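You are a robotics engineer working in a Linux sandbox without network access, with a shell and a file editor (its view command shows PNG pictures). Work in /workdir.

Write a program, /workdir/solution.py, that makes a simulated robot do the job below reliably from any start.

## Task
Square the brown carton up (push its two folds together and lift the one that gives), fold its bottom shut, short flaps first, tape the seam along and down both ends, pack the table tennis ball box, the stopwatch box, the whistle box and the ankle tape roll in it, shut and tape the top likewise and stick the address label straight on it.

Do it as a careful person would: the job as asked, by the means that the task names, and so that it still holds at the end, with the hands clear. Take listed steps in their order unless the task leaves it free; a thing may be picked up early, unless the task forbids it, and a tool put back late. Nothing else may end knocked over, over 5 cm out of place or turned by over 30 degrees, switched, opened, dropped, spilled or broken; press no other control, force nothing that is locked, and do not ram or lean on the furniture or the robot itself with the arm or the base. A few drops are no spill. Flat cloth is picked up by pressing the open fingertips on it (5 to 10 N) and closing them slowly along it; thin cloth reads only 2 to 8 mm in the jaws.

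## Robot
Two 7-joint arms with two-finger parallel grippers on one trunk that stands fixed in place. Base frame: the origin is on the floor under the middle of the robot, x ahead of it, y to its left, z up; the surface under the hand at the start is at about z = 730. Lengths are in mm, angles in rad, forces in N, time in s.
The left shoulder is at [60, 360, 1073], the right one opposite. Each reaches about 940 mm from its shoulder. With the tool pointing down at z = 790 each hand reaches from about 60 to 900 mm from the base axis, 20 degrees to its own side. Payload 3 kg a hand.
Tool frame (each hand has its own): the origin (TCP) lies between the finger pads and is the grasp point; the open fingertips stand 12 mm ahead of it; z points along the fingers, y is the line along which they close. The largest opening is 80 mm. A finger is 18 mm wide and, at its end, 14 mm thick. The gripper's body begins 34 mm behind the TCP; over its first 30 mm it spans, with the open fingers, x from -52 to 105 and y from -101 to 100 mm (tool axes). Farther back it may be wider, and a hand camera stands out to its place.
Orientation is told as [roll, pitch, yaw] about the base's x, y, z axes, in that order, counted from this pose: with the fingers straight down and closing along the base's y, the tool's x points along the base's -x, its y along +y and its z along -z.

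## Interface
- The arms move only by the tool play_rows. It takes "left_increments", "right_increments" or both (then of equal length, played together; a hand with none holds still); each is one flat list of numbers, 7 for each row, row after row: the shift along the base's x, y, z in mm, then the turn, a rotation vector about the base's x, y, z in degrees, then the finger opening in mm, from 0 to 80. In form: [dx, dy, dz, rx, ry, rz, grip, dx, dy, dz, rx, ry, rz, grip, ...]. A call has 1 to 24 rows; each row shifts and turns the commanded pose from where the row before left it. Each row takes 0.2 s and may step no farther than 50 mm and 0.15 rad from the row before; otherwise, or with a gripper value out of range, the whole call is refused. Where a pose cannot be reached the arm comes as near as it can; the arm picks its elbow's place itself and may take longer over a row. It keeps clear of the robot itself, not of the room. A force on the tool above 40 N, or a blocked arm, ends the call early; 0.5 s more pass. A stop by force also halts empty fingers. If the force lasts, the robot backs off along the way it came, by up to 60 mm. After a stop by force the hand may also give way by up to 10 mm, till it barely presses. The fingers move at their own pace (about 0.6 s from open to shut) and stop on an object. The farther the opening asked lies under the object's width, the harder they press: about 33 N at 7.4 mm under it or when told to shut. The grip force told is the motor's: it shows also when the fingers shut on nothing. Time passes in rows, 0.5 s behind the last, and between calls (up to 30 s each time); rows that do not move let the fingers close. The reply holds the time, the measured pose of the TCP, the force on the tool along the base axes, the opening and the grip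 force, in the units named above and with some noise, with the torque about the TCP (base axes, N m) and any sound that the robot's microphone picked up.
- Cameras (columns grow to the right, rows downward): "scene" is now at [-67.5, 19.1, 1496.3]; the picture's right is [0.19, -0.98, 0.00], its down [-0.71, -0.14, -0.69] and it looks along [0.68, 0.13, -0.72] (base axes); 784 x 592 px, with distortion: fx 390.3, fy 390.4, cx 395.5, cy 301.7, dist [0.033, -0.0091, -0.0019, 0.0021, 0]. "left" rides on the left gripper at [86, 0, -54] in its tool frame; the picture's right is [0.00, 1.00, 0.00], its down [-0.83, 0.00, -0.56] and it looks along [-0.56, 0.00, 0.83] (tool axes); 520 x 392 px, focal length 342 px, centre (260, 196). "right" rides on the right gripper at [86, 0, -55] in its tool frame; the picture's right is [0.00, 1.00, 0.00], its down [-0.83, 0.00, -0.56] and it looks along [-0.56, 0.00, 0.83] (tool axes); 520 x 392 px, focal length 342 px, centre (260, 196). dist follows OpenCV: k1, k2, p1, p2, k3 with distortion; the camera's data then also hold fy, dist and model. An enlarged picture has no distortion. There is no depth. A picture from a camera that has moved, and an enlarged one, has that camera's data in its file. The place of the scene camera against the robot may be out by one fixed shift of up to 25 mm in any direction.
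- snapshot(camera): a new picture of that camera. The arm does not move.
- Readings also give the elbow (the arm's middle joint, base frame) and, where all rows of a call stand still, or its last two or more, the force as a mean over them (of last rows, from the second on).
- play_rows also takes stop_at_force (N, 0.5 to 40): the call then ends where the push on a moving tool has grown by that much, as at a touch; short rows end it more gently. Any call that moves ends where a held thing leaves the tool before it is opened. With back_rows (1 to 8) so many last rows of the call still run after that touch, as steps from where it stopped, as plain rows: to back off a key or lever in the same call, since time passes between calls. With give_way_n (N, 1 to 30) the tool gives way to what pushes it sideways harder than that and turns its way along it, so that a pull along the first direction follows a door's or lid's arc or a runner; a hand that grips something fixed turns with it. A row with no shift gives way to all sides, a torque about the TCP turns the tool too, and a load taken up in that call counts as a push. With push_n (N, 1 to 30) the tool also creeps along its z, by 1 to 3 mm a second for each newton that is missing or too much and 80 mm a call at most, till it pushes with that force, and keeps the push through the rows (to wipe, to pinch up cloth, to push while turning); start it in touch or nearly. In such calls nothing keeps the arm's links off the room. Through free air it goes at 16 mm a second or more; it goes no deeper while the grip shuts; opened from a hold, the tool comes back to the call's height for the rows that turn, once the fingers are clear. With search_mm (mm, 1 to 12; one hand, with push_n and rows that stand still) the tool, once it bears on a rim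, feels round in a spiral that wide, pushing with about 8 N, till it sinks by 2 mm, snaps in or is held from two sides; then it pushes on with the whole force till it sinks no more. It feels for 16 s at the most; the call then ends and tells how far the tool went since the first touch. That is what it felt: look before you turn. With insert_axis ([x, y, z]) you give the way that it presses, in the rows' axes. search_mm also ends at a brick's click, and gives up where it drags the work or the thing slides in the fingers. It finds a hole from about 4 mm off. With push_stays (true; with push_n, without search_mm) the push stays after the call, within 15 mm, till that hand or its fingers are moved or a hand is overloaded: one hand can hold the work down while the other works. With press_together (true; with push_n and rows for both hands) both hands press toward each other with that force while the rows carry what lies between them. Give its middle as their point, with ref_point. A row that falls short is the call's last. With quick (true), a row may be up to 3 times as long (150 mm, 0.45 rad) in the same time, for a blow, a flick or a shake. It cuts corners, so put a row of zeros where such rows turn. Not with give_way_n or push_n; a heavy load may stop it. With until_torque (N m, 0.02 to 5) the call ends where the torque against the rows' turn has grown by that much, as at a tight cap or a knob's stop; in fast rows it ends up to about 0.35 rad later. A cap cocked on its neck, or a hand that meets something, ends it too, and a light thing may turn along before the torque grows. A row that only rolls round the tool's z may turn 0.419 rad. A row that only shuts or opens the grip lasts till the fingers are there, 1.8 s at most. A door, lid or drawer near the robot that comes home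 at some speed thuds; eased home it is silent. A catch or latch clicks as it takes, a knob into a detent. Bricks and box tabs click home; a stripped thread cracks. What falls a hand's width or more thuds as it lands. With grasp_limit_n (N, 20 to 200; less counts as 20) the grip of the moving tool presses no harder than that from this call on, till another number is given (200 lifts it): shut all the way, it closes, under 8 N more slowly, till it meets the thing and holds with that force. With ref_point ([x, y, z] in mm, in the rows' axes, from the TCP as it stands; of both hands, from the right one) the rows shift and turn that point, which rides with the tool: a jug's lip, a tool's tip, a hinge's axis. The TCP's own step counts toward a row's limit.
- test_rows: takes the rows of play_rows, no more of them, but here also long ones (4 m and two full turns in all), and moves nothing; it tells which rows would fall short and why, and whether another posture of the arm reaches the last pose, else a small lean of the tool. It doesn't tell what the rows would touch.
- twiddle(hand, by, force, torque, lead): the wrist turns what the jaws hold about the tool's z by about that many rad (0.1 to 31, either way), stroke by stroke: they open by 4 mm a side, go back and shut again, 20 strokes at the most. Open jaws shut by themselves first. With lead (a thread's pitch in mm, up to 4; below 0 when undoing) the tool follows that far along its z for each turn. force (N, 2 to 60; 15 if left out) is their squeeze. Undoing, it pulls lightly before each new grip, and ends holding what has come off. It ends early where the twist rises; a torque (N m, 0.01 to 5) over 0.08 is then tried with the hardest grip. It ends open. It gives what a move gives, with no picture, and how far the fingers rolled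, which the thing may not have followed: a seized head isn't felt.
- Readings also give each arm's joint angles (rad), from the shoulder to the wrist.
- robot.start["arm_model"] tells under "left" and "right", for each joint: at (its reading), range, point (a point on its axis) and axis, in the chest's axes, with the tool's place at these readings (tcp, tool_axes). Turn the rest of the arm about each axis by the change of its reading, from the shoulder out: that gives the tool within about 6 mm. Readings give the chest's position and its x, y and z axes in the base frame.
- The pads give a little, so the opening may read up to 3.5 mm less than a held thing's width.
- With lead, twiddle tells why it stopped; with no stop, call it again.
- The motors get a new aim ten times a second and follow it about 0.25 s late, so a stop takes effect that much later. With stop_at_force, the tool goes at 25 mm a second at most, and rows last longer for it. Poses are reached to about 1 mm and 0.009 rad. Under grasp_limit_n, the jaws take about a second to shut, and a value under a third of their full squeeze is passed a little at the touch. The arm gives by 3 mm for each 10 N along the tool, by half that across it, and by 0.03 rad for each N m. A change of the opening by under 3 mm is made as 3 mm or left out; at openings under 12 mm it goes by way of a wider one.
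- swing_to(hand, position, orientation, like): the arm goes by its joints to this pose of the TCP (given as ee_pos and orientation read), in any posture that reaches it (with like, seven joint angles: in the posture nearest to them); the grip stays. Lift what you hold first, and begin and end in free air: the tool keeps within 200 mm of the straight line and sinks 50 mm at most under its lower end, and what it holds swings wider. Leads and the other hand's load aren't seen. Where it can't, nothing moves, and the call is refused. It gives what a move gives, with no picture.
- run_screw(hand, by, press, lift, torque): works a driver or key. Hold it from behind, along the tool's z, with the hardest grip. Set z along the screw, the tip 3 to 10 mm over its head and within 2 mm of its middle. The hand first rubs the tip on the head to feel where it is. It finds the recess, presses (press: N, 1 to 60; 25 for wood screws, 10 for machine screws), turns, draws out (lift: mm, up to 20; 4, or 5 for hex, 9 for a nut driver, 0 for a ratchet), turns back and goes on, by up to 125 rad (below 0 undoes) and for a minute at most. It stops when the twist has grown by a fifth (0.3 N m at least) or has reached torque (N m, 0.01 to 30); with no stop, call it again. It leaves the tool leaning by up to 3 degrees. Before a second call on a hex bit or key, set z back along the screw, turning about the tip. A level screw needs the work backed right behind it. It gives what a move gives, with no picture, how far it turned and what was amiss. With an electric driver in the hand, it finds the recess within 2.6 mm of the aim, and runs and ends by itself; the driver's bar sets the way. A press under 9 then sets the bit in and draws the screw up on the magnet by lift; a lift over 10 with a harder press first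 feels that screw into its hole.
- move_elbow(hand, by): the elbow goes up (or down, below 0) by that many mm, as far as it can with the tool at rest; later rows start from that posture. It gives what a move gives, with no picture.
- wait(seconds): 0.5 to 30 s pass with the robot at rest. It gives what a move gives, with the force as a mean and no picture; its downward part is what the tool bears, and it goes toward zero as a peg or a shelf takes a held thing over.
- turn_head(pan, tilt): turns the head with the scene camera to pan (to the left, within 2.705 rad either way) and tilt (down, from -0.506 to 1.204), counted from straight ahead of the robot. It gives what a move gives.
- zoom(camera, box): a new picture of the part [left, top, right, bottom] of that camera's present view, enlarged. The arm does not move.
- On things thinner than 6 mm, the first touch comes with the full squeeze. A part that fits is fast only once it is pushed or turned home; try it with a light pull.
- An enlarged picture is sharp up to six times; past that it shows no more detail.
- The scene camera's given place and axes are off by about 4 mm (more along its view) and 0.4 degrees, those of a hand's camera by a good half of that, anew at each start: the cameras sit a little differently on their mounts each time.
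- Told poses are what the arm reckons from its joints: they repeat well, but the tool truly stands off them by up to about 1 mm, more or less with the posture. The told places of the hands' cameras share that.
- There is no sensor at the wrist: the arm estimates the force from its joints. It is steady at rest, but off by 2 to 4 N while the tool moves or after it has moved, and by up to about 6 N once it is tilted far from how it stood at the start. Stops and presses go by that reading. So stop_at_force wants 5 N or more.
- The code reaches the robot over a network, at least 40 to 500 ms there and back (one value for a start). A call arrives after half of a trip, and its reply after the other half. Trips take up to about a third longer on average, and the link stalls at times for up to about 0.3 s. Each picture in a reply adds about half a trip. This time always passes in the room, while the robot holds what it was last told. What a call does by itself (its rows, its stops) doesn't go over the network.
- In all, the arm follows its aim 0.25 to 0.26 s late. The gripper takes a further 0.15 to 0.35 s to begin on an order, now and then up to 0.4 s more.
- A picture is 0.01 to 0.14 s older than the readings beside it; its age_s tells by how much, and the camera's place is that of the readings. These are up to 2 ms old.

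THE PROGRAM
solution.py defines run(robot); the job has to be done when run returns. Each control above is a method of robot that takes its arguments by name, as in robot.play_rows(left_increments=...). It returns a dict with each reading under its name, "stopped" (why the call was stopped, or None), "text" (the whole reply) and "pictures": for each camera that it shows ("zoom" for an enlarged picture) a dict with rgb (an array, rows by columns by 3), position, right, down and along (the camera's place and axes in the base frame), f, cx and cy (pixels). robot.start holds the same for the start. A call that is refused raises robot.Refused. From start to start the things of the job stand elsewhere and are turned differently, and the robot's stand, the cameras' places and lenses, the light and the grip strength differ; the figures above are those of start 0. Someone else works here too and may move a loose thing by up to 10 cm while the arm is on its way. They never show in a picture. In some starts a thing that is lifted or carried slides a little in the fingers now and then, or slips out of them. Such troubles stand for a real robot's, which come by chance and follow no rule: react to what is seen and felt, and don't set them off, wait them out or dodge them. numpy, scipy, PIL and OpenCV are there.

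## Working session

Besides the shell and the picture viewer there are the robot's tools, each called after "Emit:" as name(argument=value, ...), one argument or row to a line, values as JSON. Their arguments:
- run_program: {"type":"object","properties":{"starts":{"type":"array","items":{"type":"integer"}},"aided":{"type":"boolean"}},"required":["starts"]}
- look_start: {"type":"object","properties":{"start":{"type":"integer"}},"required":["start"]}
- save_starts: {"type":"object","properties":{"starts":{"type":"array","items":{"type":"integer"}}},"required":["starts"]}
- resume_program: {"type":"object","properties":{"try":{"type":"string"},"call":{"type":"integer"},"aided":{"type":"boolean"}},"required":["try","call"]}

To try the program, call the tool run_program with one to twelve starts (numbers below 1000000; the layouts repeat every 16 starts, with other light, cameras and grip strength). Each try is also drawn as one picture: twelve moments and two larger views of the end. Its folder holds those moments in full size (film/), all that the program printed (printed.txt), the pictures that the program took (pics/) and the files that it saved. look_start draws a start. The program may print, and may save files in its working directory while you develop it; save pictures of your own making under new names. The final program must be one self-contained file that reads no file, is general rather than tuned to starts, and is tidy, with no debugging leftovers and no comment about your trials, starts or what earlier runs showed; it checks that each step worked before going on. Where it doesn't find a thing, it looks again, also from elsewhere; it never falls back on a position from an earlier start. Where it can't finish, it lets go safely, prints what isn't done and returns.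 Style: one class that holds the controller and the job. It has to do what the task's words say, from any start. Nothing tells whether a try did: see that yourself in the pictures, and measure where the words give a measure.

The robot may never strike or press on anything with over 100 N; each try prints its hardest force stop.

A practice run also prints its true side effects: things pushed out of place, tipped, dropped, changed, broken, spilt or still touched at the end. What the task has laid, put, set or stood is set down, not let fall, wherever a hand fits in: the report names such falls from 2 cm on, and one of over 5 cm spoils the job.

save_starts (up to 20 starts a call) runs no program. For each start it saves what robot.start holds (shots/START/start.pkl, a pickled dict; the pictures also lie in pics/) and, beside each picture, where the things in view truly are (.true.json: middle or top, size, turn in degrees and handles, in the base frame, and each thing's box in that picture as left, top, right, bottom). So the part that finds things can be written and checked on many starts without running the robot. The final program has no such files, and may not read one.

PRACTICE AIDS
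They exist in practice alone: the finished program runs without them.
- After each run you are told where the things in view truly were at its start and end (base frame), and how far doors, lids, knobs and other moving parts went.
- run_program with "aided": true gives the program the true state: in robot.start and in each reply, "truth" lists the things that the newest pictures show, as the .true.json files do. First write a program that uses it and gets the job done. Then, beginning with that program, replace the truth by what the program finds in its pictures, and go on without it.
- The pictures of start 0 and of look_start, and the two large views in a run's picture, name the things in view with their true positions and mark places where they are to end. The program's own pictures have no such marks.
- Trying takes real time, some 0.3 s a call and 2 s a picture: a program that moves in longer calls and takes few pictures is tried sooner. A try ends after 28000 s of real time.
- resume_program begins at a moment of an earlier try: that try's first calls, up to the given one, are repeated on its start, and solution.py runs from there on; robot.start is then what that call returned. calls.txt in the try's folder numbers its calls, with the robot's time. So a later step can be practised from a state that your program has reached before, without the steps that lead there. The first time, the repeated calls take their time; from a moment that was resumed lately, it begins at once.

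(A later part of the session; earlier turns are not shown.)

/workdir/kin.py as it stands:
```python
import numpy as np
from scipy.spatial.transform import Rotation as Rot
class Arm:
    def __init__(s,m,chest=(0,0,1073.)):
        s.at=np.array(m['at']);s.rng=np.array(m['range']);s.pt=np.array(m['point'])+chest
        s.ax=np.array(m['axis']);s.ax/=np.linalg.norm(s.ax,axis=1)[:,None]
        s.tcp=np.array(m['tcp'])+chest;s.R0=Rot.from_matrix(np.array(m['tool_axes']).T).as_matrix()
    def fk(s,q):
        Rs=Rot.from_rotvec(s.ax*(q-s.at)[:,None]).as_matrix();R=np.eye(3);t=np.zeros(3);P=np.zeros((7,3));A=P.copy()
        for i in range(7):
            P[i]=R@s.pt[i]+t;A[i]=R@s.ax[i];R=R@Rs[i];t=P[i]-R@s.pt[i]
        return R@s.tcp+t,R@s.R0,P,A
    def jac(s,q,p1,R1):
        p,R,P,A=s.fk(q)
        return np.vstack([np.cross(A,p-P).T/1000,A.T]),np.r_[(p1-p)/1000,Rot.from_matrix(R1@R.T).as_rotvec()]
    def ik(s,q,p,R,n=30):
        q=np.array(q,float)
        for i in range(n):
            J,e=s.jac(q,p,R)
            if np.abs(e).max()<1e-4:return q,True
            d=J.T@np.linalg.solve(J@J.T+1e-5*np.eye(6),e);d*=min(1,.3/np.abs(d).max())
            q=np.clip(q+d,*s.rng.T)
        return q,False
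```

```bash
cd /workdir && sed -n 820,1250p job.py
```

```text
            self.move_both([pinch(part, 5, 0) for part in np.linspace(0, 1, 12)] + [pinch(1, 0, 0)], speed=21)
            self.carton = goal
            self.move_both([pinch(1, 0, 24)], hold=2)
            self.move_both([pinch(1, 70, 24)])
            self.home()
        raise Trouble("the carton does not stay where it is put")

    # Folding

    def fold_short_flaps(self):
        """Stroke each short flap in by its edge, well past level, since it springs back by half."""
        def edge(end, angle, radius=80, press=0.0, beyond=0):
            spot = shift(end * (110 - radius * sin(angle) - beyond), -12, radius * cos(angle) - press)
            return self.carton @ spot @ turn("x", 15) @ upright(90) @ shift(9, 0, -12), 0

        self.find_carton((0, 1), 12 * (self.flaps[0] == 0))
        for index, end in enumerate((-1, 1)):
            if self.flaps[index] > 52:
                continue
            first = max(int(self.flaps[index]), 0)
            self.move(right=[edge(end, 0, 150), edge(end, first, 90)])
            self.move(right=[edge(end, angle, 80, 3 - angle / 20) for angle in range(first, 91, 5)]
                      + [edge(end, angle, 67, -1.5, 13) for angle in range(95, 126, 5)], speed=10)
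            self.flaps[index] = 62
            self.move(right=[edge(end, angle, 67, -1.5, 13) for angle in (120, 110, 100)]
                      + [edge(end, 90, 85, -20), edge(end, 90, 100, -130)], speed=20)
            self.move(right=shift(0, -90, 20) @ self.aim["right"])
            self.find_carton([index], 6)
            if self.flaps[index] < 50:
                raise Trouble("a short flap did not stay folded")

    def fold_long_flaps(self):
        """Fold the left long flap in while the right hand holds the short ones down, then the right long flap."""
        def holder(x, y, z):
            return self.carton @ shift(x, y, z) @ turn("x", 20) @ upright(90) @ shift(9, 0, -12)

        def left_edge(angle, press):
            spot = shift(-92, 81.5 - 80 * sin(angle), 4 + 80 * cos(angle) - press)
            return self.carton @ spot @ turn("x", -22) @ turn("y", -22) @ upright(90) @ shift(0, -40, -12), 80

        def right_edge(angle, press):
            return self.carton @ shift(0, 80 * sin(angle) - 81.5, 16 + 80 * cos(angle) - press) @ upright(-90), 0

        def stroke(edge, first, last):
            return [edge(angle, 3 - angle / 20) for angle in range(first, last + 1, 5)]

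        def release(edge):
            return [edge(angle, -3) for angle in range(80, 30, -10)] + [edge(30, -70)]

        self.find_carton((2, 3))
        if self.flaps[2] < 32:
            first = max(self.flaps[2], 0)
            self.move(right=[(holder(0, -15, 140), 80), holder(0, -15, 70)], hold=1)
            self.move(right=holder(0, -15, 0), speed=10)
            self.move(left=[left_edge(first, -60), left_edge(first, -6)])
            self.move(left=stroke(left_edge, first, 50), speed=10)
            self.move(right=[holder(10, -25, 130), (holder(40, -130, 160), 0)], speed=20)
            self.move(left=stroke(left_edge, 55, 90), speed=10)
            self.flaps[2] = 44
            self.move(left=release(left_edge), speed=20)
            self.home()
            self.find_carton([2])
        if self.flaps[3] < 32:
            first = max(self.flaps[3], 0)
            self.move(right=[right_edge(first, -50), right_edge(first, -6)])
            self.move(right=stroke(right_edge, first, 90), speed=10)
            self.flaps[3] = 44
            self.move(right=release(right_edge), speed=20)
            self.home()
            self.find_carton([3])
        if min(self.flaps[2:]) < 32:
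            raise Trouble("a long flap did not stay folded")

    # Taping

    def take_gun(self):
        for _ in range(3):
            gun = self.find_gun()
            grasp = gun_grasp(gun)
            self.move(right=[(shift(z=150) @ grasp, 46), shift(z=55) @ grasp])
            view = self.wrist_view("right")
            handle = top_view(view, colour_mask(view, "red"), gun @ shift(z=14), range(0, 56, 4), (-2, 0, 2))
            if handle.mean() > 0.5 and not self.move(right=grasp, speed=5, stop_at_force=12):
                self.set_grip("right", 0, grasp_limit_n=200)
                if 18 < self.width("right") < 26:
                    self.taken_from["right"] = grasp
                    self.home("right")
                    return
                self.set_grip("right", 46)
            self.home("right")
        raise Trouble("the tape gun could not be taken")

    def hold_long_flaps(self):
        """Press both long flaps down at the near end, one finger on each, following their arcs."""
        def fingers(angle, press):
            spot = shift(-82, 0, 4 + 66 * cos(angle) + 3.5 * sin(angle) - press)
            opening = 2 * (80 - 66 * sin(angle) + 3.5 * cos(angle)) / cos(27)
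            return self.carton @ spot @ turn("z", -27) @ turn("y", -25) @ DOWN @ shift(-9, 0, -12), min(opening, 80)

        self.move(left=[fingers(40, -60), fingers(40, -14)], hold=1)
        self.move(left=[fingers(angle, (angle - 40) / 10) for angle in np.linspace(40, 90, 17)] + [fingers(90, 10)],
                  speed=10)

    def roller_at(self, x, z, slope):
        """The pose of the right hand with the gun's roller here and its handle rising by the slope."""
        return gun_grasp(self.carton @ shift(x, 0, z) @ turn("y", slope) @ turn("x", 90) @ shift(-234, 34))

    def roll(self, path, speed=8):
        self.move(right=[self.roller_at(*spot) for spot in path], speed=speed)

    def tape_seam(self):
        """Roll one strip up the far wall, along the seam and down the near wall, and cut it on the gun's blade."""
        def steady(x, y, z):
            return self.carton @ shift(x, y, z) @ turn("x", -30) @ upright(90) @ shift(-9, 0, -12), 70

        self.take_gun()
        self.find_carton()
        self.hold_long_flaps()
        waiting = self.roller_at(145, 40, 80)
        self.move(right=[shift(-50, -235, 0) @ waiting, waiting])
        self.roll([(135, -42, 85)], 15)
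        self.roll([(120, -42, 85), (120, 0, 85), (117.5, 9, 83), (108, 15, 80), (50, 15, 80)])
        self.move(left=[self.aim["left"] @ shift(z=-40), steady(-70, 120, 80), steady(0, 60, 35)])
        self.move(left=steady(0, 58, -4), speed=8)
        self.roll([(-95, 15, 80), (-100, 17.5, 28)])
        self.flaps = [90, 90, 90, 90]
        self.roll([(x, z, 28) for x, z in ((-112, 17), (-121, 11), (-123, 3), (-118.5, -5), (-118.5, -42))])
        self.roll([(-118.5, -42, slope) for slope in range(31, 52, 4)])
        self.roll([(-150, -42, 51), (-180, 50, 80)], 20)
        self.move(left=[steady(0, 58, 30), steady(0, 150, 120)])
        self.home("left")
        self.move(right=shift(*(560, -250) - self.aim["right"][:2, 3]) @ self.aim["right"])
        self.put_back("right")
        self.home()
        self.check_tape()

    def check_tape(self):
        """See that the tape covers the seam and both ends; the far one shows only to a hand's camera."""
        view = self.find_carton()
        self.move(left=[self.carton @ shift(60, 60, 130) @ upright(80), self.carton @ shift(90, 0, 45) @ upright(0)])
        far_view = self.wrist_view("left")
        self.home()
        parts = [taped_part(view, self.carton @ shift(z=6), np.arange(-104, 105, 4.0))] + [
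            taped_part(seen, self.carton @ shift(end * 113.5) @ turn("y", 90), np.arange(4, 27, 2.0))
            for seen, end in ((view, -1), (far_view, 1))]
        if min(parts) < 0.8:
            raise Trouble("the tape does not cover the seam and both ends")

    # Turning over

    @staticmethod
    def wall_hold(carton, part, squeeze, rise=None):
        """The hands pressing on the long walls of the upturned carton, this part of the way through a half turn."""
        angle = 180 * part
        height = CREASE_UPTURNED - 47 + (CREASE_UPRIGHT + 2 - CREASE_UPTURNED) * part
        if rise is None:
            clear = TABLE + 12 + 160 * sin(angle) + max(131 * cos(angle), -54.5 * cos(angle))
            rise = max(clear - height, 10)
        middle = placed(*carton[:2, 3], height + rise, yaw_of(carton)) @ turn("y", angle)
        pitch = 24 * part - 12
        edge = 8 * np.clip(pitch / 3, -1, 1)
        return [(middle @ shift(0, side * (83.5 - squeeze), -30 - edge) @ turn("x", -side * (90 + pitch))
                 @ upright(side * 90) @ shift(-edge, 0, -11.5), 70) for side in SIDES]

    def turn_over(self):
        """Stand the carton on its taped bottom."""
        self.find_carton()
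        hold = partial(self.wall_hold, self.carton)
        self.move_both([[self.carton @ shift(0, side * 230, 120) @ upright(side * 90) for side in SIDES]])
        self.carry([([hold(0, -30, 120), hold(0, -12, 70), hold(0, -12, 0)], 30),
                    ([hold(0, 5.5, 0), hold(0, 5.5, 12)], 6),
                    ([hold(part, 5.5) for part in np.linspace(0, 1, 24)], 25),
                    ([hold(1, 5.5, 0)], 6)])
        self.carton = shift(z=CREASE_UPRIGHT - CREASE_UPTURNED) @ self.carton
        self.flaps = [0, 0, 0, 0]
        self.move_both([hold(1, -12, 0)], speed=8)
        self.move_both([hold(1, -20, 40), hold(1, -60, 230)])
        self.home()

    # Packing

    def plan_grasp(self, good, pose, anywhere=False, leans=(0, -5, 5, -10, 10)):
        """The grasp from above that keeps the hand clearest of the good's neighbours, as (room, pose, opening).

        Unless it may be anywhere along the good, it is one with which the good fits into the carton.
        """
        azimuths, half = [(yaw_of(pose) - 40) % 180 + 40], good.size[0] / 2
        offsets = [offset for offset in range(-55, 56, 5)
                   if abs(offset) <= half - 12 and (anywhere or abs(offset + 10) + half < 66)]
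        if good.colour == "white":
            azimuths, offsets = range(70, 191, 15), [0]
        points = self.obstacle_points(without=good)
        points = points[points[:, 2] > BOARD]
        choices = []
        for azimuth, offset, lean, play in itertools.product(azimuths, offsets, leans, (26, 20, 14)):
            top = placed(*pose[:3, 3], azimuth - 90) @ shift(0, offset, good.size[2] / 2 - 3)
            grasp = top @ turn("y", lean) @ turn("x", 15) @ upright(90), good.size[1] + play
            room = min(hand_clearance(points, *grasp), 7)
            choices.append((room + 0.1 * (play - abs(lean)) - 0.01 * abs(offset), (room, *grasp)))
        return max(choices, key=lambda choice: choice[0])[1]

    def grasp(self, good, pose, shape, anywhere=False):
        """Close the left hand on a good if it is still at the pose; returns whether the hand holds it."""
        _, grasp, opening = self.plan_grasp(good, pose, anywhere)
        self.move(left=[(shift(z=170) @ grasp, opening), shift(z=32) @ grasp])
        if self.still_there("left", shape, pose) and not self.move(left=grasp, speed=4, stop_at_force=7):
            self.set_grip("left", 0, grasp_limit_n=20)
            if abs(self.width("left") - good.size[1] + 1) < 4.5:
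                self.taken_from["left"] = grasp
                return True
            self.set_grip("left", opening)
        return False

    def draw_clear(self, good, pose, shape):
        """Take a good whose middle is hemmed in by a free end, and slide it to where there is room for the fingers."""
        points = self.obstacle_points(without=good)

        def worth(place):
            room = block_clearance(points[points[:, 2] > BOARD], place, good.size)
            return min(room, self.plan_grasp(good, place, leans=[0])[0]) - 0.02 * apart(place, pose)

        place = max((pose @ shift(x, y) for x in range(-56, 57, 14) for y in range(-12, 13, 4)), key=worth)
        if self.grasp(good, pose, shape, anywhere=True):
            self.move(left=shift(*(place - pose)[:2, 3]) @ self.taken_from.pop("left"), speed=8)
            self.set_grip("left", good.size[1] + 14)

    def take(self, good):
        for attempt in range(6):
            pose, shape = self.find_good(good)
            if self.plan_grasp(good, pose)[0] < 4.5 and attempt % 2 == 0:
                self.draw_clear(good, pose, shape)
            elif self.grasp(good, pose, shape):
                self.move(left=shift(z=45) @ self.aim["left"], speed=10)
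                self.move(left=shift(z=990 - self.aim["left"][2, 3]) @ self.aim["left"])
                return
            self.home("left")
        raise Trouble(f"the {good.name} could not be taken")

    def inside(self, z, lean=0, x=0, y=-8, tilt=15):
        """A pose of the left hand in the carton's opening, with its body along the seam."""
        spot = shift(x - 69 * sin(lean), y, z - CREASE_UPRIGHT)
        return self.carton @ spot @ turn("y", lean) @ turn("x", tilt) @ upright(90)

    def way_in(self):
        """The way that takes black box, camera and wrist past the edges of the long flaps, one after the other."""
        return [self.inside(z, y=y, tilt=tilt) for z, y, tilt in (
            (975, -6, 10), (880, -6, 10), (846, -12, 10), (838, -19, 10), (828, -19, 10), (820, -11, 10))]

    def pack(self, good):
        self.take(good)
        self.find_carton()
        way = self.way_in()
        side = -np.sign(good.lean) if good.shove else 0
        self.move(left=way[0])
        self.move(left=way[1:], speed=15)
        lowering = [self.inside(808, y=-11, tilt=12), self.inside(good.height + 10, good.lean, 3 * side),
                    self.inside(good.height, good.lean, 3 * side)]
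        self.move(left=lowering, speed=5, stop_at_force=14)
        height = self.aim["left"][2, 3]
        if height > good.height + 25 or self.width("left") < good.size[1] - 6:
            raise Trouble(f"the {good.name} did not get down into the carton")
        self.set_grip("left", good.size[1] + 20)
        del self.taken_from["left"], self.obstacles[good]
        self.move(left=[self.inside(height + 12, good.lean, -side), self.inside(height + 25, good.lean / 2)], speed=10)
        if good.shove:
            first, last, low = good.shove
            self.move(left=(self.inside(good.height + 25, first), 0), speed=15, hold=3)
            if not self.move(left=self.inside(low, first), speed=5, stop_at_force=12):
                self.move(left=[(self.inside(low, last, 3 * side), opening) for opening in (0, *range(20, 81, 10))],
                          speed=7, hold=1)
        self.move(left=way[::-1], speed=20)
        self.check_packed(good)
        self.home()

    def check_packed(self, good):
        """Look down into the carton for the good."""
        view = self.wrist_view("left")

    # Labelling

    @staticmethod
    def label_pinch(tip, pitch, opening, finger):
        """The left hand with the tip of its upper (1) or lower (-1) finger here, swung aside to spare the wrist."""
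        return (tip @ turn("y", pitch - 90) @ upright(90) @ turn("y", 25) @ shift(0, -finger * opening / 2, -12),
                opening)

    def take_label(self):
        """Pinch the label's free end, which stands out from the feeder, and peel it off."""
        end = self.find_label() @ shift(-57)

        def tips(*spots):
            return [self.label_pinch(end @ shift(x, 0, z), 40, opening, 1) for x, z, opening in spots]

        self.move(left=[self.label_pinch(placed(*apply(end, (-40, 0, 110)), 30), 50, 24, 1)]
                  + tips((-15, 40, 24), (-5, 6, 24)))
        self.move(left=tips((14, 6, 24), (14, 3, 24)), speed=5)
        self.move(left=tips((14, 3, 20), (14, 3, 16), (14, 3, 12), (15, 5, 8), (16, 9, 4), (17, 12, 0)), hold=2,
                  grasp_limit_n=20)
        self.move(left=tips((18, 18, 0), (21, 35, 0), (28, 55, 0), (40, 80, 0), (45, 120, 0)), speed=6)
        self.move(left=self.label_pinch(placed(*apply(end, (20, -20, 170)), 20), 45, 0, 1))

    def stick_label(self):
        """Lay the label along the left long flap, far end first, and press it on."""
        self.find_carton()
        self.take_label()
        spot = self.carton @ shift(0, 38, 6)

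        def tip(x, z, opening=0):
            return self.label_pinch(spot @ shift(x - 61, 0, z), 52, opening, -1)

        self.move(left=[tip(55, 130), tip(55, 90)], speed=25)
        self.move(left=[tip(42, 70), tip(30, 50), tip(22, 30), tip(19, 21)], speed=6)
        self.move(left=[tip(19, 21, opening) for opening in (4, 8, 12, 16)], hold=2)
        self.move(left=[tip(5, 19, 16), tip(-15, 19, 16), tip(-40, 30, 16)], speed=5)
        self.move(left=[tip(-40, 100, 16), (spot @ shift(z=70) @ upright(90), 0)])
        self.move(left=[spot @ shift(x, 0, z) @ upright(90) for x in (38, 0, -38) for z in (26, 7, 7, 26)], speed=10)
        self.home()
        self.find_carton()
        spot = self.carton @ shift(0, 38, 6)
        view = self.look(spot[:3, 3], 150)
        fit = fit_pose(view, edge_maps(view), partial(box_lines, LABEL_SIZE), spot, 25, 15)
        if fit.score < 0.5 or abs(yaw_of(fit.pose) - yaw_of(spot)) > 5:
            raise Trouble("the label is not to be seen straight on the carton")

    # The job

    def work(self):
        steps = [("look the table over", self.survey), ("square the carton up", self.square_up)]
        for end in ("bottom", "top"):
            steps += [(f"set the carton straight for its {end}", self.bring_to_site),
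                      (f"fold the short {end} flaps", self.fold_short_flaps),
                      (f"fold the long {end} flaps", self.fold_long_flaps), (f"tape the {end}", self.tape_seam)]
            if end == "bottom":
                steps += [("turn the carton over", self.turn_over)]
                steps += [(f"pack the {good.name}", partial(self.pack, good)) for good in GOODS]
        steps += [("stick the label on", self.stick_label)]
        for number, (name, step) in enumerate(steps):
            if not any(self.attempt(name, step) for _ in range(3)):
                print("Not done:", ", ".join(name for name, _ in steps[number:]))
                return
        print("The carton is packed, taped and labelled.")

    def attempt(self, name, step):
        try:
            step()
            return True
        except (Trouble, self.robot.Refused) as trouble:
            print(f"Could not {name}: {trouble}")
        for _ in range(2):
            try:
                self.let_go()
                break
            except (Trouble, self.robot.Refused) as trouble:
                print(f"Could not take the hands away: {trouble}")
        return False


def run(robot):
    Packer(robot).work()
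```

```bash
cd /workdir && cat dev.py && cat mk.sh s.sh l.sh x.sh ed.py
```

```text
# ---------------- development only ----------------
import pickle, traceback, time, sys, os, glob
np.set_printoptions(suppress=True, linewidth=200)
def print(*a): open('out.txt','a').write(' '.join(map(str,a))+'\n')
_fit_pose=fit_pose;LAST={}
def fit_pose(*a,**k):
    LAST['prev']=LAST.get('fit');LAST['fit']=_fit_pose(*a,**k);return LAST['fit']
_taped=taped_part
def taped_part(*a):
    r=_taped(*a);print('  taped',round(r,2));return r
class Stop(Exception): pass
class Spy:
    def __init__(s,r):
        s.r=r;s.start=r.start;s.Refused=r.Refused;s.T={};s.at={};s.home={};s.now={};s.n=0;s.t=r.start.get('t');s.note(r.start)
    def note(s,x):
        if x.get('truth'):
            s.now={t['name']:t for t in x['truth']};s.T.update(s.now)
            for n,t in s.now.items():
                if 'carton' in n or 'plug' in n or 'lead' in n: continue
                c=np.array(t['centre']);o=s.at.setdefault(n,c);h=s.home.setdefault(n,c)
                if np.abs(c-o).max()>2.5 and not('red tape' in n and max(c[2],o[2])>775) and np.abs(o-h).max()<110 and abs(c[2]-h[2])<25 and np.abs(c-h).max()<130: print(f'  ~ c{s.n}',n,'moved',f0(c-o),'t',t.get('tilt'));s.at[n]=c
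        s.t=x.get('t',s.t)
    def __getattr__(s,name):
        def call(**k):
            s.n+=1;x=getattr(s.r,name)(**k);s.note(x)
            extra=[l for l in x['text'].split('\n') if not l.startswith(('t:','left_','right_','chest','head','left joints','right joints','truth','stops so far','hardest press'))]
            if extra and name not in('zoom','snapshot','move_elbow'): print(f'  ! c{s.n}',' | '.join(extra).replace('the force on the tool ','').replace('the commanded pose','cp')[:170])
            return x
        return call
def f1(v): return '('+','.join(f'{x:.1f}' for x in v)+')'
def f0(v): return '('+','.join(f'{x:.0f}' for x in v)+')'
def err(P,T,sym=360):
    D=np.linalg.inv(T)@P;return f1([D[0,3],D[1,3],(yaw_of(D)+sym/2)%sym-sym/2])
def true_carton(T):
    t=T.get('brown carton')
    if not t: return None
    yaw=(t['yaw']+45)%180-45;P=placed(*t['centre'],yaw);o=T.get('brown carton back wall');sh=0
    if o:
        d=local(P,o['centre']);sh=np.degrees(np.arctan(d[0]/d[1]));return P@shift(d[0]/2,d[1]/2,47),sh
    return P@shift(0,-81.75,47),None
class Dev(Packer):
    def move(s,left=None,right=None,**k):
        f=sys._getframe(1)
        while f.f_code.co_name in('move_both','roll','set_grip','carry'): f=f.f_back
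        try: return Packer.move(s,left,right,**k)
        finally:
            for h,p in zip(HANDS,(left,right)):
                if p is None: continue
                T=s.tool(h);x=''
                if h=='right' and h in s.taken_from: x='Tq'+str(s.state['right_torque'])
                print(f'    {h[0].upper()} {f.f_code.co_name}:{f.f_lineno} c{s.robot.n}',f0(T[:3,3]),'e',f1((T-s.aim[h])[:3,3]),'F',f0(s.state[h+'_force']),'w',s.width(h),'ey',round(s.state[h+'_elbow'][1]),'q',f1(s.state[h+'_joint angles']),x)
            pickle.dump((s.robot.n,{k:getattr(s,k) for k in('aim','grip','carton','flaps','taken_from')}),open('aims.pkl','ab'))
            if f.f_code.co_name in WATCH: s.peek()
    def peek(s,half=300):
        if s.scene is None: return
        s.look(s.carton[:3,3] if s.carton is not None else (560,0,780),half)
        if 'pack' in (s.cur or ''): a=s.robot.now;s.wrist_view('left');s.robot.now={**a,**s.robot.now}
        s.truth()
        g=s.robot.now.get('red tape gun')
        if g and 'right' in s.taken_from: G=s.tool('right')@np.linalg.inv(gun_grasp(np.eye(4)));print('  G gun in hand',f0(local(G,g['handles'][0])),f0(local(G,g['centre'])-(93,17,0)),'ff',s.state['right_finger_force'])
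    def truth(s):
        T=s.robot.now;o=[];c=true_carton(T)
        for n,t in sorted(T.items()):
            if 'now' in t and ('flap' in n and 2.5<abs(t['now']) and abs(t['now']-90)>.9 or 'left wall' in n and abs(t['now']-90)>1.5): o.append(''.join(w[0] for w in n.split()[2:])+f"={t['now']:.0f}")
            elif c and n in [g.name for g in GOODS]+['address label'] and np.abs(local(c[0],t['centre'])[:2]).max()<125: o.append(f"{n[:4]}{f0([*local(c[0],t['centre'])[:2],t['foot_top_z'][0]])}y{(t['yaw']-yaw_of(c[0]))%180-90:.0f}t{t['tilt']}")
        print('  T',c and f0([*c[0][:3,3],yaw_of(c[0])]),'t',T.get('brown carton',{}).get('tilt'),*o)
    def find(s,name,*a,**k):
        P=None
        try:
            P=Packer.find(s,name,*a,**k);return P
        finally:
            T=s.robot.T;e=''
            try:
                if name=='flat carton': e=err(P,placed(*T['brown carton left wall']['centre'][:2],730,T['brown carton inside']['yaw'])@shift(110))
                elif name=='tape gun': t=T['red tape gun'];e=err(P@shift(50),placed(*t['handles'][0],t['yaw'])@shift(50))
                else: t=T[name];e=err(P,placed(*t['centre'],t['yaw']+90*('label' in name)),180)+f" z{t['foot_top_z'][0]} t{t['tilt']}"
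            except Exception: pass
            print('  P',name,None if P is None else f0([*P[:2,3],yaw_of(P)]),f"s{LAST['fit'].score:.2f}",'err',e)
    def still_there(s,*a):
        r=Packer.still_there(s,*a);print('  P still',r,f"{LAST['prev'].score:.2f} {LAST['fit'].score:.2f}");return r
    def find_carton(s,*a,**k):
        g=(s.carton,list(s.flaps));s.keep=[]
        try: return Packer.find_carton(s,*a,**k)
        finally:
            c=true_carton(s.robot.now);f=LAST['fit']
            print(f'  P carton c{s.robot.n} s{f.score:.2f}',f0([*f.pose[:2,3],yaw_of(f.pose)]),'err',c and err(f.pose,c[0],180),f'shear {f.shear:.1f}/{c and c[1] and round(c[1],1)}',s.flaps,'WIDE'*(len(s.keep)>1));s.truth()
            pickle.dump(dict(guess=g,args=(a,k),views=[tuple(v._replace(rgb=cv2.imencode('.png',v.rgb)[1])) for v in s.keep],truth=s.robot.now,n=s.robot.n),open('carton.pkl','ab'));s.keep=[]
    def look(s,*a,**k):
        v=Packer.look(s,*a,**k);s.keep=getattr(s,'keep',[])[-3:]+[v];return v
    def roomiest(s,places,pairs_at,*a):
        P=Packer.roomiest(s,places,pairs_at,*a);pts=s.obstacle_points()
        print('  PLAN',f0([*P[:2,3],yaw_of(P)]),'front',s.front,'room',[f0([hand_clearance(pts,*w) for w in pair]) for pair in pairs_at(P)]);return P
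    def key(s): return np.r_[s.state['left_ee_pos'],s.state['right_ee_pos'],s.state['t']]
    def attempt(s,name,step):
        if s.skip and name!=s.skip or ONLY and not any(k in name for k in ONLY): return True
        s.skip=None
        if UNTIL and UNTIL in name: raise Stop
        if s.robot.n and s.cur!=name:
            s.state=s.robot.wait(seconds=.5)
            pickle.dump((s.key(),name,s.robot.n,{k:({getattr(a,'name',a):b for a,b in v.items()} if k=='obstacles' else v) for k,v in vars(s).items() if k not in('robot','state','keep','skip','cur')}),open('stage.pkl','ab'))
        s.cur=name
        print(f'== {name} c{s.robot.n} t{s.robot.t} real{time.time()-T0:.0f}')
        def wrapped():
            try: step()
            except Exception:
                print('  X',' < '.join(f'{f.name}:{f.lineno}' for f in traceback.extract_tb(sys.exc_info()[2])[1:-2][::-1]));s.peek(420);raise
        ok=Packer.attempt(s,name,wrapped)
        s.fails+=not ok
        if s.fails>FAILS: raise Stop
        return ok
def loadall(fn):
    try:
        f=open(fn,'rb')
        while 1: yield pickle.load(f)
    except Exception: pass
def run(robot):
    global T0;T0=time.time()
    d=Dev(Spy(robot));d.skip=d.cur=None;d.fails=0
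    if AT:
        _,d.cur,_,st=[x for x in loadall(f'/workdir/runs/{AT[0]}/stage.pkl') if x[2]<=AT[1]][-1];vars(d).update(st);d.robot.n=AT[1];d.fails=0
        d.aim={h:d.tool(h) for h in HANDS}
        for n,v in loadall(f'/workdir/runs/{AT[0]}/aims.pkl'):
            if AT[1]-2<=n<=AT[1]: vars(d).update(v)
        d.obstacles={{g.name:g for g in GOODS}.get(a,a):b for a,b in d.obstacles.items()}
    elif robot.start['t']>1:
        best=(3,)
        for fn in sorted(glob.glob('/workdir/runs/*/stage.pkl')):
            f=open(fn,'rb')
            try:
                while 1:
                    x=pickle.load(f);e=np.abs(x[0]-d.key()).max()
                    if e<best[0]: best=(e,x)
            except Exception: pass
        _,d.skip,d.robot.n,st=best[1];vars(d).update(st);d.cur=d.skip;d.fails=0
        d.obstacles={{g.name:g for g in GOODS}.get(a,a):b for a,b in d.obstacles.items()}
    try: main(d)
    except Stop: print('STOP')
    except Exception: print(traceback.format_exc()[-700:])
    print(f'END t{d.robot.t} real{time.time()-T0:.0f}')
def main(d): d.work()
AT=None;WATCH=();ONLY=();UNTIL=None;FAILS=9
#!/bin/bash
# usage: mk.sh "python config lines"   (no args => clean build)
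if [ $# -eq 0 ]; then cp job.py solution.py; else cat job.py dev.py > solution.py; echo "$1" >> solution.py; fi
python3 -c "import ast;ast.parse(open('solution.py').read())"
#!/bin/bash
# summary of a run number: s.sh 043 [grep-regex]
for d in runs/$1_*; do echo "## $d"; grep -E "${2:-^(==|  !|  ~|  X|Could|Not|The c|Trace|  P carton|  T |  PLAN|END)}" $d/out.txt | cut -c1-${3:-150}; done
#!/bin/bash
# l.sh [from-regex] [to-regex] [dir]: compact log
d=${3:-$(ls -d runs/* | tail -1)}; sed -n "/${1:-==}/,/${2:-END}/p" $d/out.txt | grep -v ' home:' | sed -E 's/ ey -?[0-9]+ q \([^)]*\)//; s/^ +//; s/ [a-z_<>]+:([0-9]+) / :\1 /' | cut -c1-150
#!/bin/bash
d=$(ls -d runs/* | tail -1); sed -E 's/ ey -?[0-9]+ q \([^)]*\)//; s/^ +//; s/ [a-z_<>]+:([0-9]+) / /' $d/out.txt | grep -v -E "${1:-^$}" | cut -c1-150
import sys
def rep(*pairs):
    s=open('/workdir/job.py').read()
    for a,b in zip(pairs[::2],pairs[1::2]):
        assert s.count(a)==1,(s.count(a),a)
        s=s.replace(a,b)
    open('/workdir/job.py','w').write(s)
def fn(name,text):
    """replace def name (method or function) by text"""
    import ast
    s=open('/workdir/job.py').read();L=s.split('\n');t=ast.parse(s)
    nodes=[n for n in t.body if isinstance(n,ast.FunctionDef)]+[m for n in t.body if isinstance(n,ast.ClassDef) for m in n.body if isinstance(m,ast.FunctionDef)]
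    n,=[n for n in nodes if n.name==name];a=min([n.lineno]+[d.lineno for d in n.decorator_list])
    L[a-1:n.end_lineno]=text.strip('\n').split('\n');open('/workdir/job.py','w').write('\n'.join(L))
```

```bash
cd /workdir && cat fake.py t9.py && ls && ls tries 2>/dev/null | tail -20
```

```text
"""kinematic dry run of job.py: joint margins per function"""
import job,sys,pickle,collections
from job import *
from kin import Arm
np.set_printoptions(suppress=True,precision=2,linewidth=200)
st=pickle.load(open('shots/4/start.pkl','rb'));TT=pickle.load(open('TT.pkl','rb'))
class Fake:
    Refused=KeyError
    def __init__(s):
        s.A={h:Arm(st['arm_model'][h]) for h in HANDS};s.q={h:np.array(st[h+'_joint angles']) for h in HANDS};s.g={h:80 for h in HANDS}
        s.P={h:list(s.A[h].fk(s.q[h])[:2]) for h in HANDS};s.log=collections.defaultdict(list);s.w={h:0 for h in HANDS};s.start=s.rd();s.tag=''
    def rd(s):
        o=dict(text='heard: rip snap',stopped=None)
        for h in HANDS:
            p,R=s.P[h];o[h+'_ee_pos']=p;o[h+'_orientation']=Rotation.from_matrix(R@DOWN[:3,:3]).as_euler('xyz');o[h+'_gripper_width']=max(s.g[h],s.w[h])
            o[h+'_elbow']=s.A[h].fk(s.q[h])[2][3];o[h+'_force']=o[h+'_torque']=np.zeros(3);o[h+'_finger_force']=30;o[h+'_joint angles']=s.q[h]
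        return o
    def play_rows(s,**k):
        f=sys._getframe(1)
        while f.f_code.co_name in('move_both','roll','set_grip','carry','move','play','swing'): f=f.f_back
        for h in HANDS:
            for r in np.reshape(k.get(h+'_increments',[]),(-1,7)):
                s.P[h]=[s.P[h][0]+r[:3],Rotation.from_rotvec(r[3:6],degrees=True).as_matrix()@s.P[h][1]];s.g[h]=r[6]
                s.q[h],ok=s.A[h].ik(s.q[h],*s.P[h]);s.log[s.tag,f.f_code.co_name,h[0]].append([*s.q[h],s.A[h].fk(s.q[h])[2][3][1],not ok,f.f_lineno])
        return s.rd()
    def swing_to(s,hand,position,orientation,like):
        s.P[hand]=[np.array(position),Rotation.from_euler('xyz',orientation).as_matrix()@DOWN[:3,:3]];s.q[hand]=s.A[hand].ik(like,*s.P[hand])[0];return s.rd()
    def move_elbow(s,hand,by):
        A=s.A[hand];z0=A.fk(s.q[hand])[2][3][2]
        for i in range(60):
            q=s.q[hand];n=np.linalg.svd(A.jac(q,*s.P[hand])[0])[2][-1];z=A.fk(q)[2][3][2]
            c=[A.ik(q+d*n,*s.P[hand])[0] for d in(.05,-.05)];b=max(c,key=lambda q:np.sign(by)*A.fk(q)[2][3][2]);zb=A.fk(b)[2][3][2]
            if (zb-z)*np.sign(by)<.8 or abs(zb-z0)>abs(by): break
            s.q[hand]=b
        return s.rd()
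    def report(s,all=False):
        for k,v in s.log.items():
            v=np.array(v);lo,hi=v.min(0),v.max(0);w=[]
            for name,val,lim,i in(('q3',np.abs(v[:,2]),2.2,2),('q4',v[:,3],2.86,3),('-q4',-v[:,3],-.7,3),('q5',np.abs(v[:,4]),2.6,4),('-q6',-v[:,5],.3,5),('q7',v[:,6],1.65,6),('-q7',-v[:,6],3.3,6),('ey',v[:,7],430,7),('FAIL',v[:,8],.5,8)):
                if val.max()>lim: w.append(f'{name}={val.max():.2f}@{int(v[val.argmax(),9])}')
            if w or all: print('  ',*k,*w)
class Dry(Packer):
    def find_carton(s,*a,**k): pass
    def wrist_view(s,h): pass
    def look(s,*a): pass
    def take_gun(s):
        g=gun_grasp(s.gun);s.move(right=[shift(z=150)@g,g]);s.home('right');s.taken_from['right']=g
    def find_label(s): return s.label
def dry(n,x,y,yaw):
    job.SEAM_YAW=yaw;job.taped_part=lambda *a:1
    r=Fake();d=Dry(r);T=TT[n];g=T['red tape gun'];d.gun=placed(*g['handles'][0],g['yaw']);l=T['address label'];d.label=placed(*l['centre'],l['yaw']+90);d.site=placed(x,y,908,yaw)
    d.home();return r,d
from fake import *
for n,x,y,yaw in((20,549,-58,26),(16,580,-25,20),(28,615,-50,15),(28,615,0,17)):
    r,d=dry(n,x,y,yaw);print(n,yaw)
    for z in(908,829):
        r.tag=z;d.carton=placed(x,y,z,yaw);d.flaps=[0]*4
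        d.fold_short_flaps();d.fold_long_flaps();d.tape_seam()
        if z==908:d.turn_over()
    try:d.stick_label()
    except AttributeError:pass
    r.report()
TT.pkl
base.py
cal.py
cal2.py
cal3.py
calobs.pkl
cmds.pkl
data.py
dev.py
ed.py
fake.py
fix.pkl
fixtrue.pkl
geo.py
job.py
k2.py
kin.py
ktest.py
l.sh
lay.py
mk.sh
mont.py
o.sh
pics
runs
s.sh
see.py
see_old.py
shots
solution.py
start0
t1.py
t10.py
t11.py
t12.py
t13.py
t2.py
t3.py
t4.py
t5.py
t6.py
t7.py
t8.py
t9.py
top.py
v
x.sh
```

```bash
cd /workdir && ls runs | tail -12 && ls runs/056*/ runs/056*/pics runs/056*/film && cat runs/056*/out.txt | cut -c1-200 && tail -30 solution.py
```

```text
050_start28
050_start31
051_start22
052_start20
053_start20
054_start20
054_start22
054_start28
055_start20
055_start22
055_start28
056_start20
runs/056_start20/:
aims.pkl
calls.txt
film
film.png
out.txt
pics
printed.txt
solution.py

runs/056_start20/film:
00_0s.png
01_17s.png
02_38s.png
03_58s.png
04_78s.png
05_96s.png
06_109s.png
07_130s.png
08_156s.png
09_186s.png
10_220s.png
11_249s.png

runs/056_start20/pics:
151_zoom.json
151_zoom.png
158_zoom.json
158_zoom.png
164_zoom.json
164_zoom.png
177_left.json
177_left.png
    R main:1327 c118 (714,3,1030) e (0.1,0.5,0.6) F (1,0,-8) w 22.0 ey -308 q (0.1,0.9,0.2,1.1,1.0,1.6,1.1) Tq[0.39, -0.22, 0.25]
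    R main:1327 c119 (704,-2,1030) e (0.8,1.1,0.7) F (2,0,-7) w 22.0 ey -312 q (0.1,0.9,0.2,1.2,1.1,1.6,1.0) Tq[0.71, -0.69, 0.25]
    R main:1327 c120 (704,-3,1050) e (0.8,0.8,0.5) F (2,-1,-8) w 22.0 ey -314 q (0.1,0.8,0.2,1.1,1.1,1.6,1.0) Tq[0.83, -0.59, 0.17]
    R main:1327 c121 (704,-3,1080) e (1.0,0.8,0.9) F (2,1,-7) w 22.0 ey -315 q (0.1,0.8,0.2,1.1,1.1,1.6,1.1) Tq[0.64, -0.52, 0.21]
  T (555,-27,908,31) t 90
  G gun in hand (2,0,2) (2,1,1) ff 21.3
    R main:1328 c123 (718,6,1140) e (-0.3,0.9,0.4) F (-2,-2,-6) w 22.0 ey -308 q (0.1,0.9,0.3,0.9,1.1,1.7,1.2) Tq[0.38, -0.23, 0.03]
    R main:1327 c124 (690,49,1030) e (1.0,0.6,0.6) F (-0,-1,-6) w 22.0 ey -289 q (0.2,0.9,0.2,1.1,1.1,1.5,1.0) Tq[0.33, -0.18, 0.07]
    R main:1327 c125 (677,42,1030) e (1.5,1.0,1.2) F (2,-1,-7) w 22.0 ey -295 q (0.2,0.8,0.2,1.3,1.1,1.5,1.0) Tq[0.84, -0.5, 0.18]
    R main:1327 c126 (676,42,1050) e (1.0,0.8,0.7) F (2,-2,-8) w 22.0 ey -297 q (0.2,0.8,0.2,1.3,1.1,1.5,1.0) Tq[0.86, -0.46, 0.09]
    R main:1327 c127 (676,41,1080) e (0.5,0.7,0.6) F (3,-1,-8) w 22.0 ey -298 q (0.2,0.8,0.2,1.2,1.1,1.5,1.1) Tq[0.94, -0.61, 0.19]
  T (555,-28,908,31) t 90
  G gun in hand (2,0,2) (2,0,1) ff 20.7
    R main:1328 c129 (694,51,1141) e (0.0,0.5,1.5) F (-0,-3,-7) w 22.0 ey -292 q (0.2,0.8,0.2,1.0,1.1,1.6,1.2) Tq[0.34, -0.21, 0.05]
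    R main:1327 c130 (665,95,1030) e (0.4,0.9,0.6) F (2,-2,-7) w 22.0 ey -275 q (0.2,0.8,0.3,1.2,1.1,1.4,1.0) Tq[0.55, -0.1, 0.36]
    R main:1327 c131 (648,85,1031) e (1.5,0.9,1.9) F (2,0,-6) w 22.0 ey -283 q (0.2,0.8,0.3,1.3,1.1,1.4,1.0) Tq[0.72, -0.65, 0.18]
    R main:1327 c132 (648,85,1051) e (1.5,0.9,1.7) F (2,-0,-6) w 22.0 ey -285 q (0.2,0.7,0.3,1.3,1.1,1.4,1.0) Tq[0.59, -0.68, 0.15]
    R main:1327 c133 (647,85,1081) e (1.1,0.6,2.0) F (2,-1,-7) w 22.0 ey -287 q (0.2,0.7,0.3,1.3,1.1,1.4,1.0) Tq[0.73, -0.62, 0.19]
  T (555,-28,908,31) t 90
  G gun in hand (2,-1,2) (1,1,1) ff 21.0
    R main:1328 c135 (669,97,1140) e (0.2,0.5,0.7) F (-0,-1,-6) w 22.0 ey -278 q (0.2,0.8,0.3,1.1,1.1,1.5,1.2) Tq[0.43, -0.28, 0.12]
    R main:1330 c136 (659,32,1210) e (0.7,0.3,0.9) F (-1,-1,-6) w 22.0 ey -311 q (0.1,0.6,0.3,1.2,1.1,1.6,1.3) Tq[0.38, -0.17, 0.12]
    R main:1330 c137 (559,-268,1211) e (0.5,0.8,1.4) F (1,-3,-8) w 22.0 ey -390 q (-0.2,0.2,0.1,1.7,1.0,2.0,0.9) Tq[0.57, -0.01, 0.31]
    L main:1331 c138 (486,-64,1039) e (0.1,-0.1,-0.8) F (-1,0,-1) w 33.1 ey 297 q (0.0,0.1,0.9,2.1,-0.6,0.7,1.3) 
    L home:512 c139 (486,-64,1049) e (0.4,-0.3,-0.9) F (-1,-1,-0) w 33.1 ey 297 q (0.0,0.1,0.9,2.1,-0.6,0.8,1.3) 
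    L main:1332 c144 (643,23,993) e (0.7,0.1,0.0) F (-1,0,1) w 33.1 ey 296 q (0.1,0.5,0.5,1.6,-0.3,1.1,-2.0) 
END t248.8 real55
        d.obstacles={{g.name:g for g in GOODS}.get(a,a):b for a,b in d.obstacles.items()}
    elif robot.start['t']>1:
        best=(3,)
        for fn in sorted(glob.glob('/workdir/runs/*/stage.pkl')):
            f=open(fn,'rb')
            try:
                while 1:
                    x=pickle.load(f);e=np.abs(x[0]-d.key()).max()
                    if e<best[0]: best=(e,x)
            except Exception: pass
        _,d.skip,d.robot.n,st=best[1];vars(d).update(st);d.cur=d.skip;d.fails=0
        d.obstacles={{g.name:g for g in GOODS}.get(a,a):b for a,b in d.obstacles.items()}
    try: main(d)
    except Stop: print('STOP')
    except Exception: print(traceback.format_exc()[-700:])
    print(f'END t{d.robot.t} real{time.time()-T0:.0f}')
def main(d): d.work()
AT=None;WATCH=();ONLY=();UNTIL=None;FAILS=9
AT=('055_start20',117)
def main(d):
    C=d.carton
    for y,x in ((-52,122),(0,119),(52,114)):
        d.carton=C@shift(0,y)
        d.roll([(135,-60,85)],15);d.roll([(x,-60,85)],4);d.roll([(x,-40,85)]);d.roll([(x,-10,85)]);d.peek()
        d.roll([(140,-10,85),(140,50,85)],20)
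    d.carton=C
    d.roll([(100,120,85)],30);d.move(right=shift(-100,-300,0)@d.aim['right'])
    d.move(left=shift(z=120)@d.aim['left']);d.home('left')
    d.move(left=[d.carton @ shift(60, 60, 130) @ upright(80), d.carton @ shift(100, 0, 85) @ upright(0)]);d.wrist_view('left')
```

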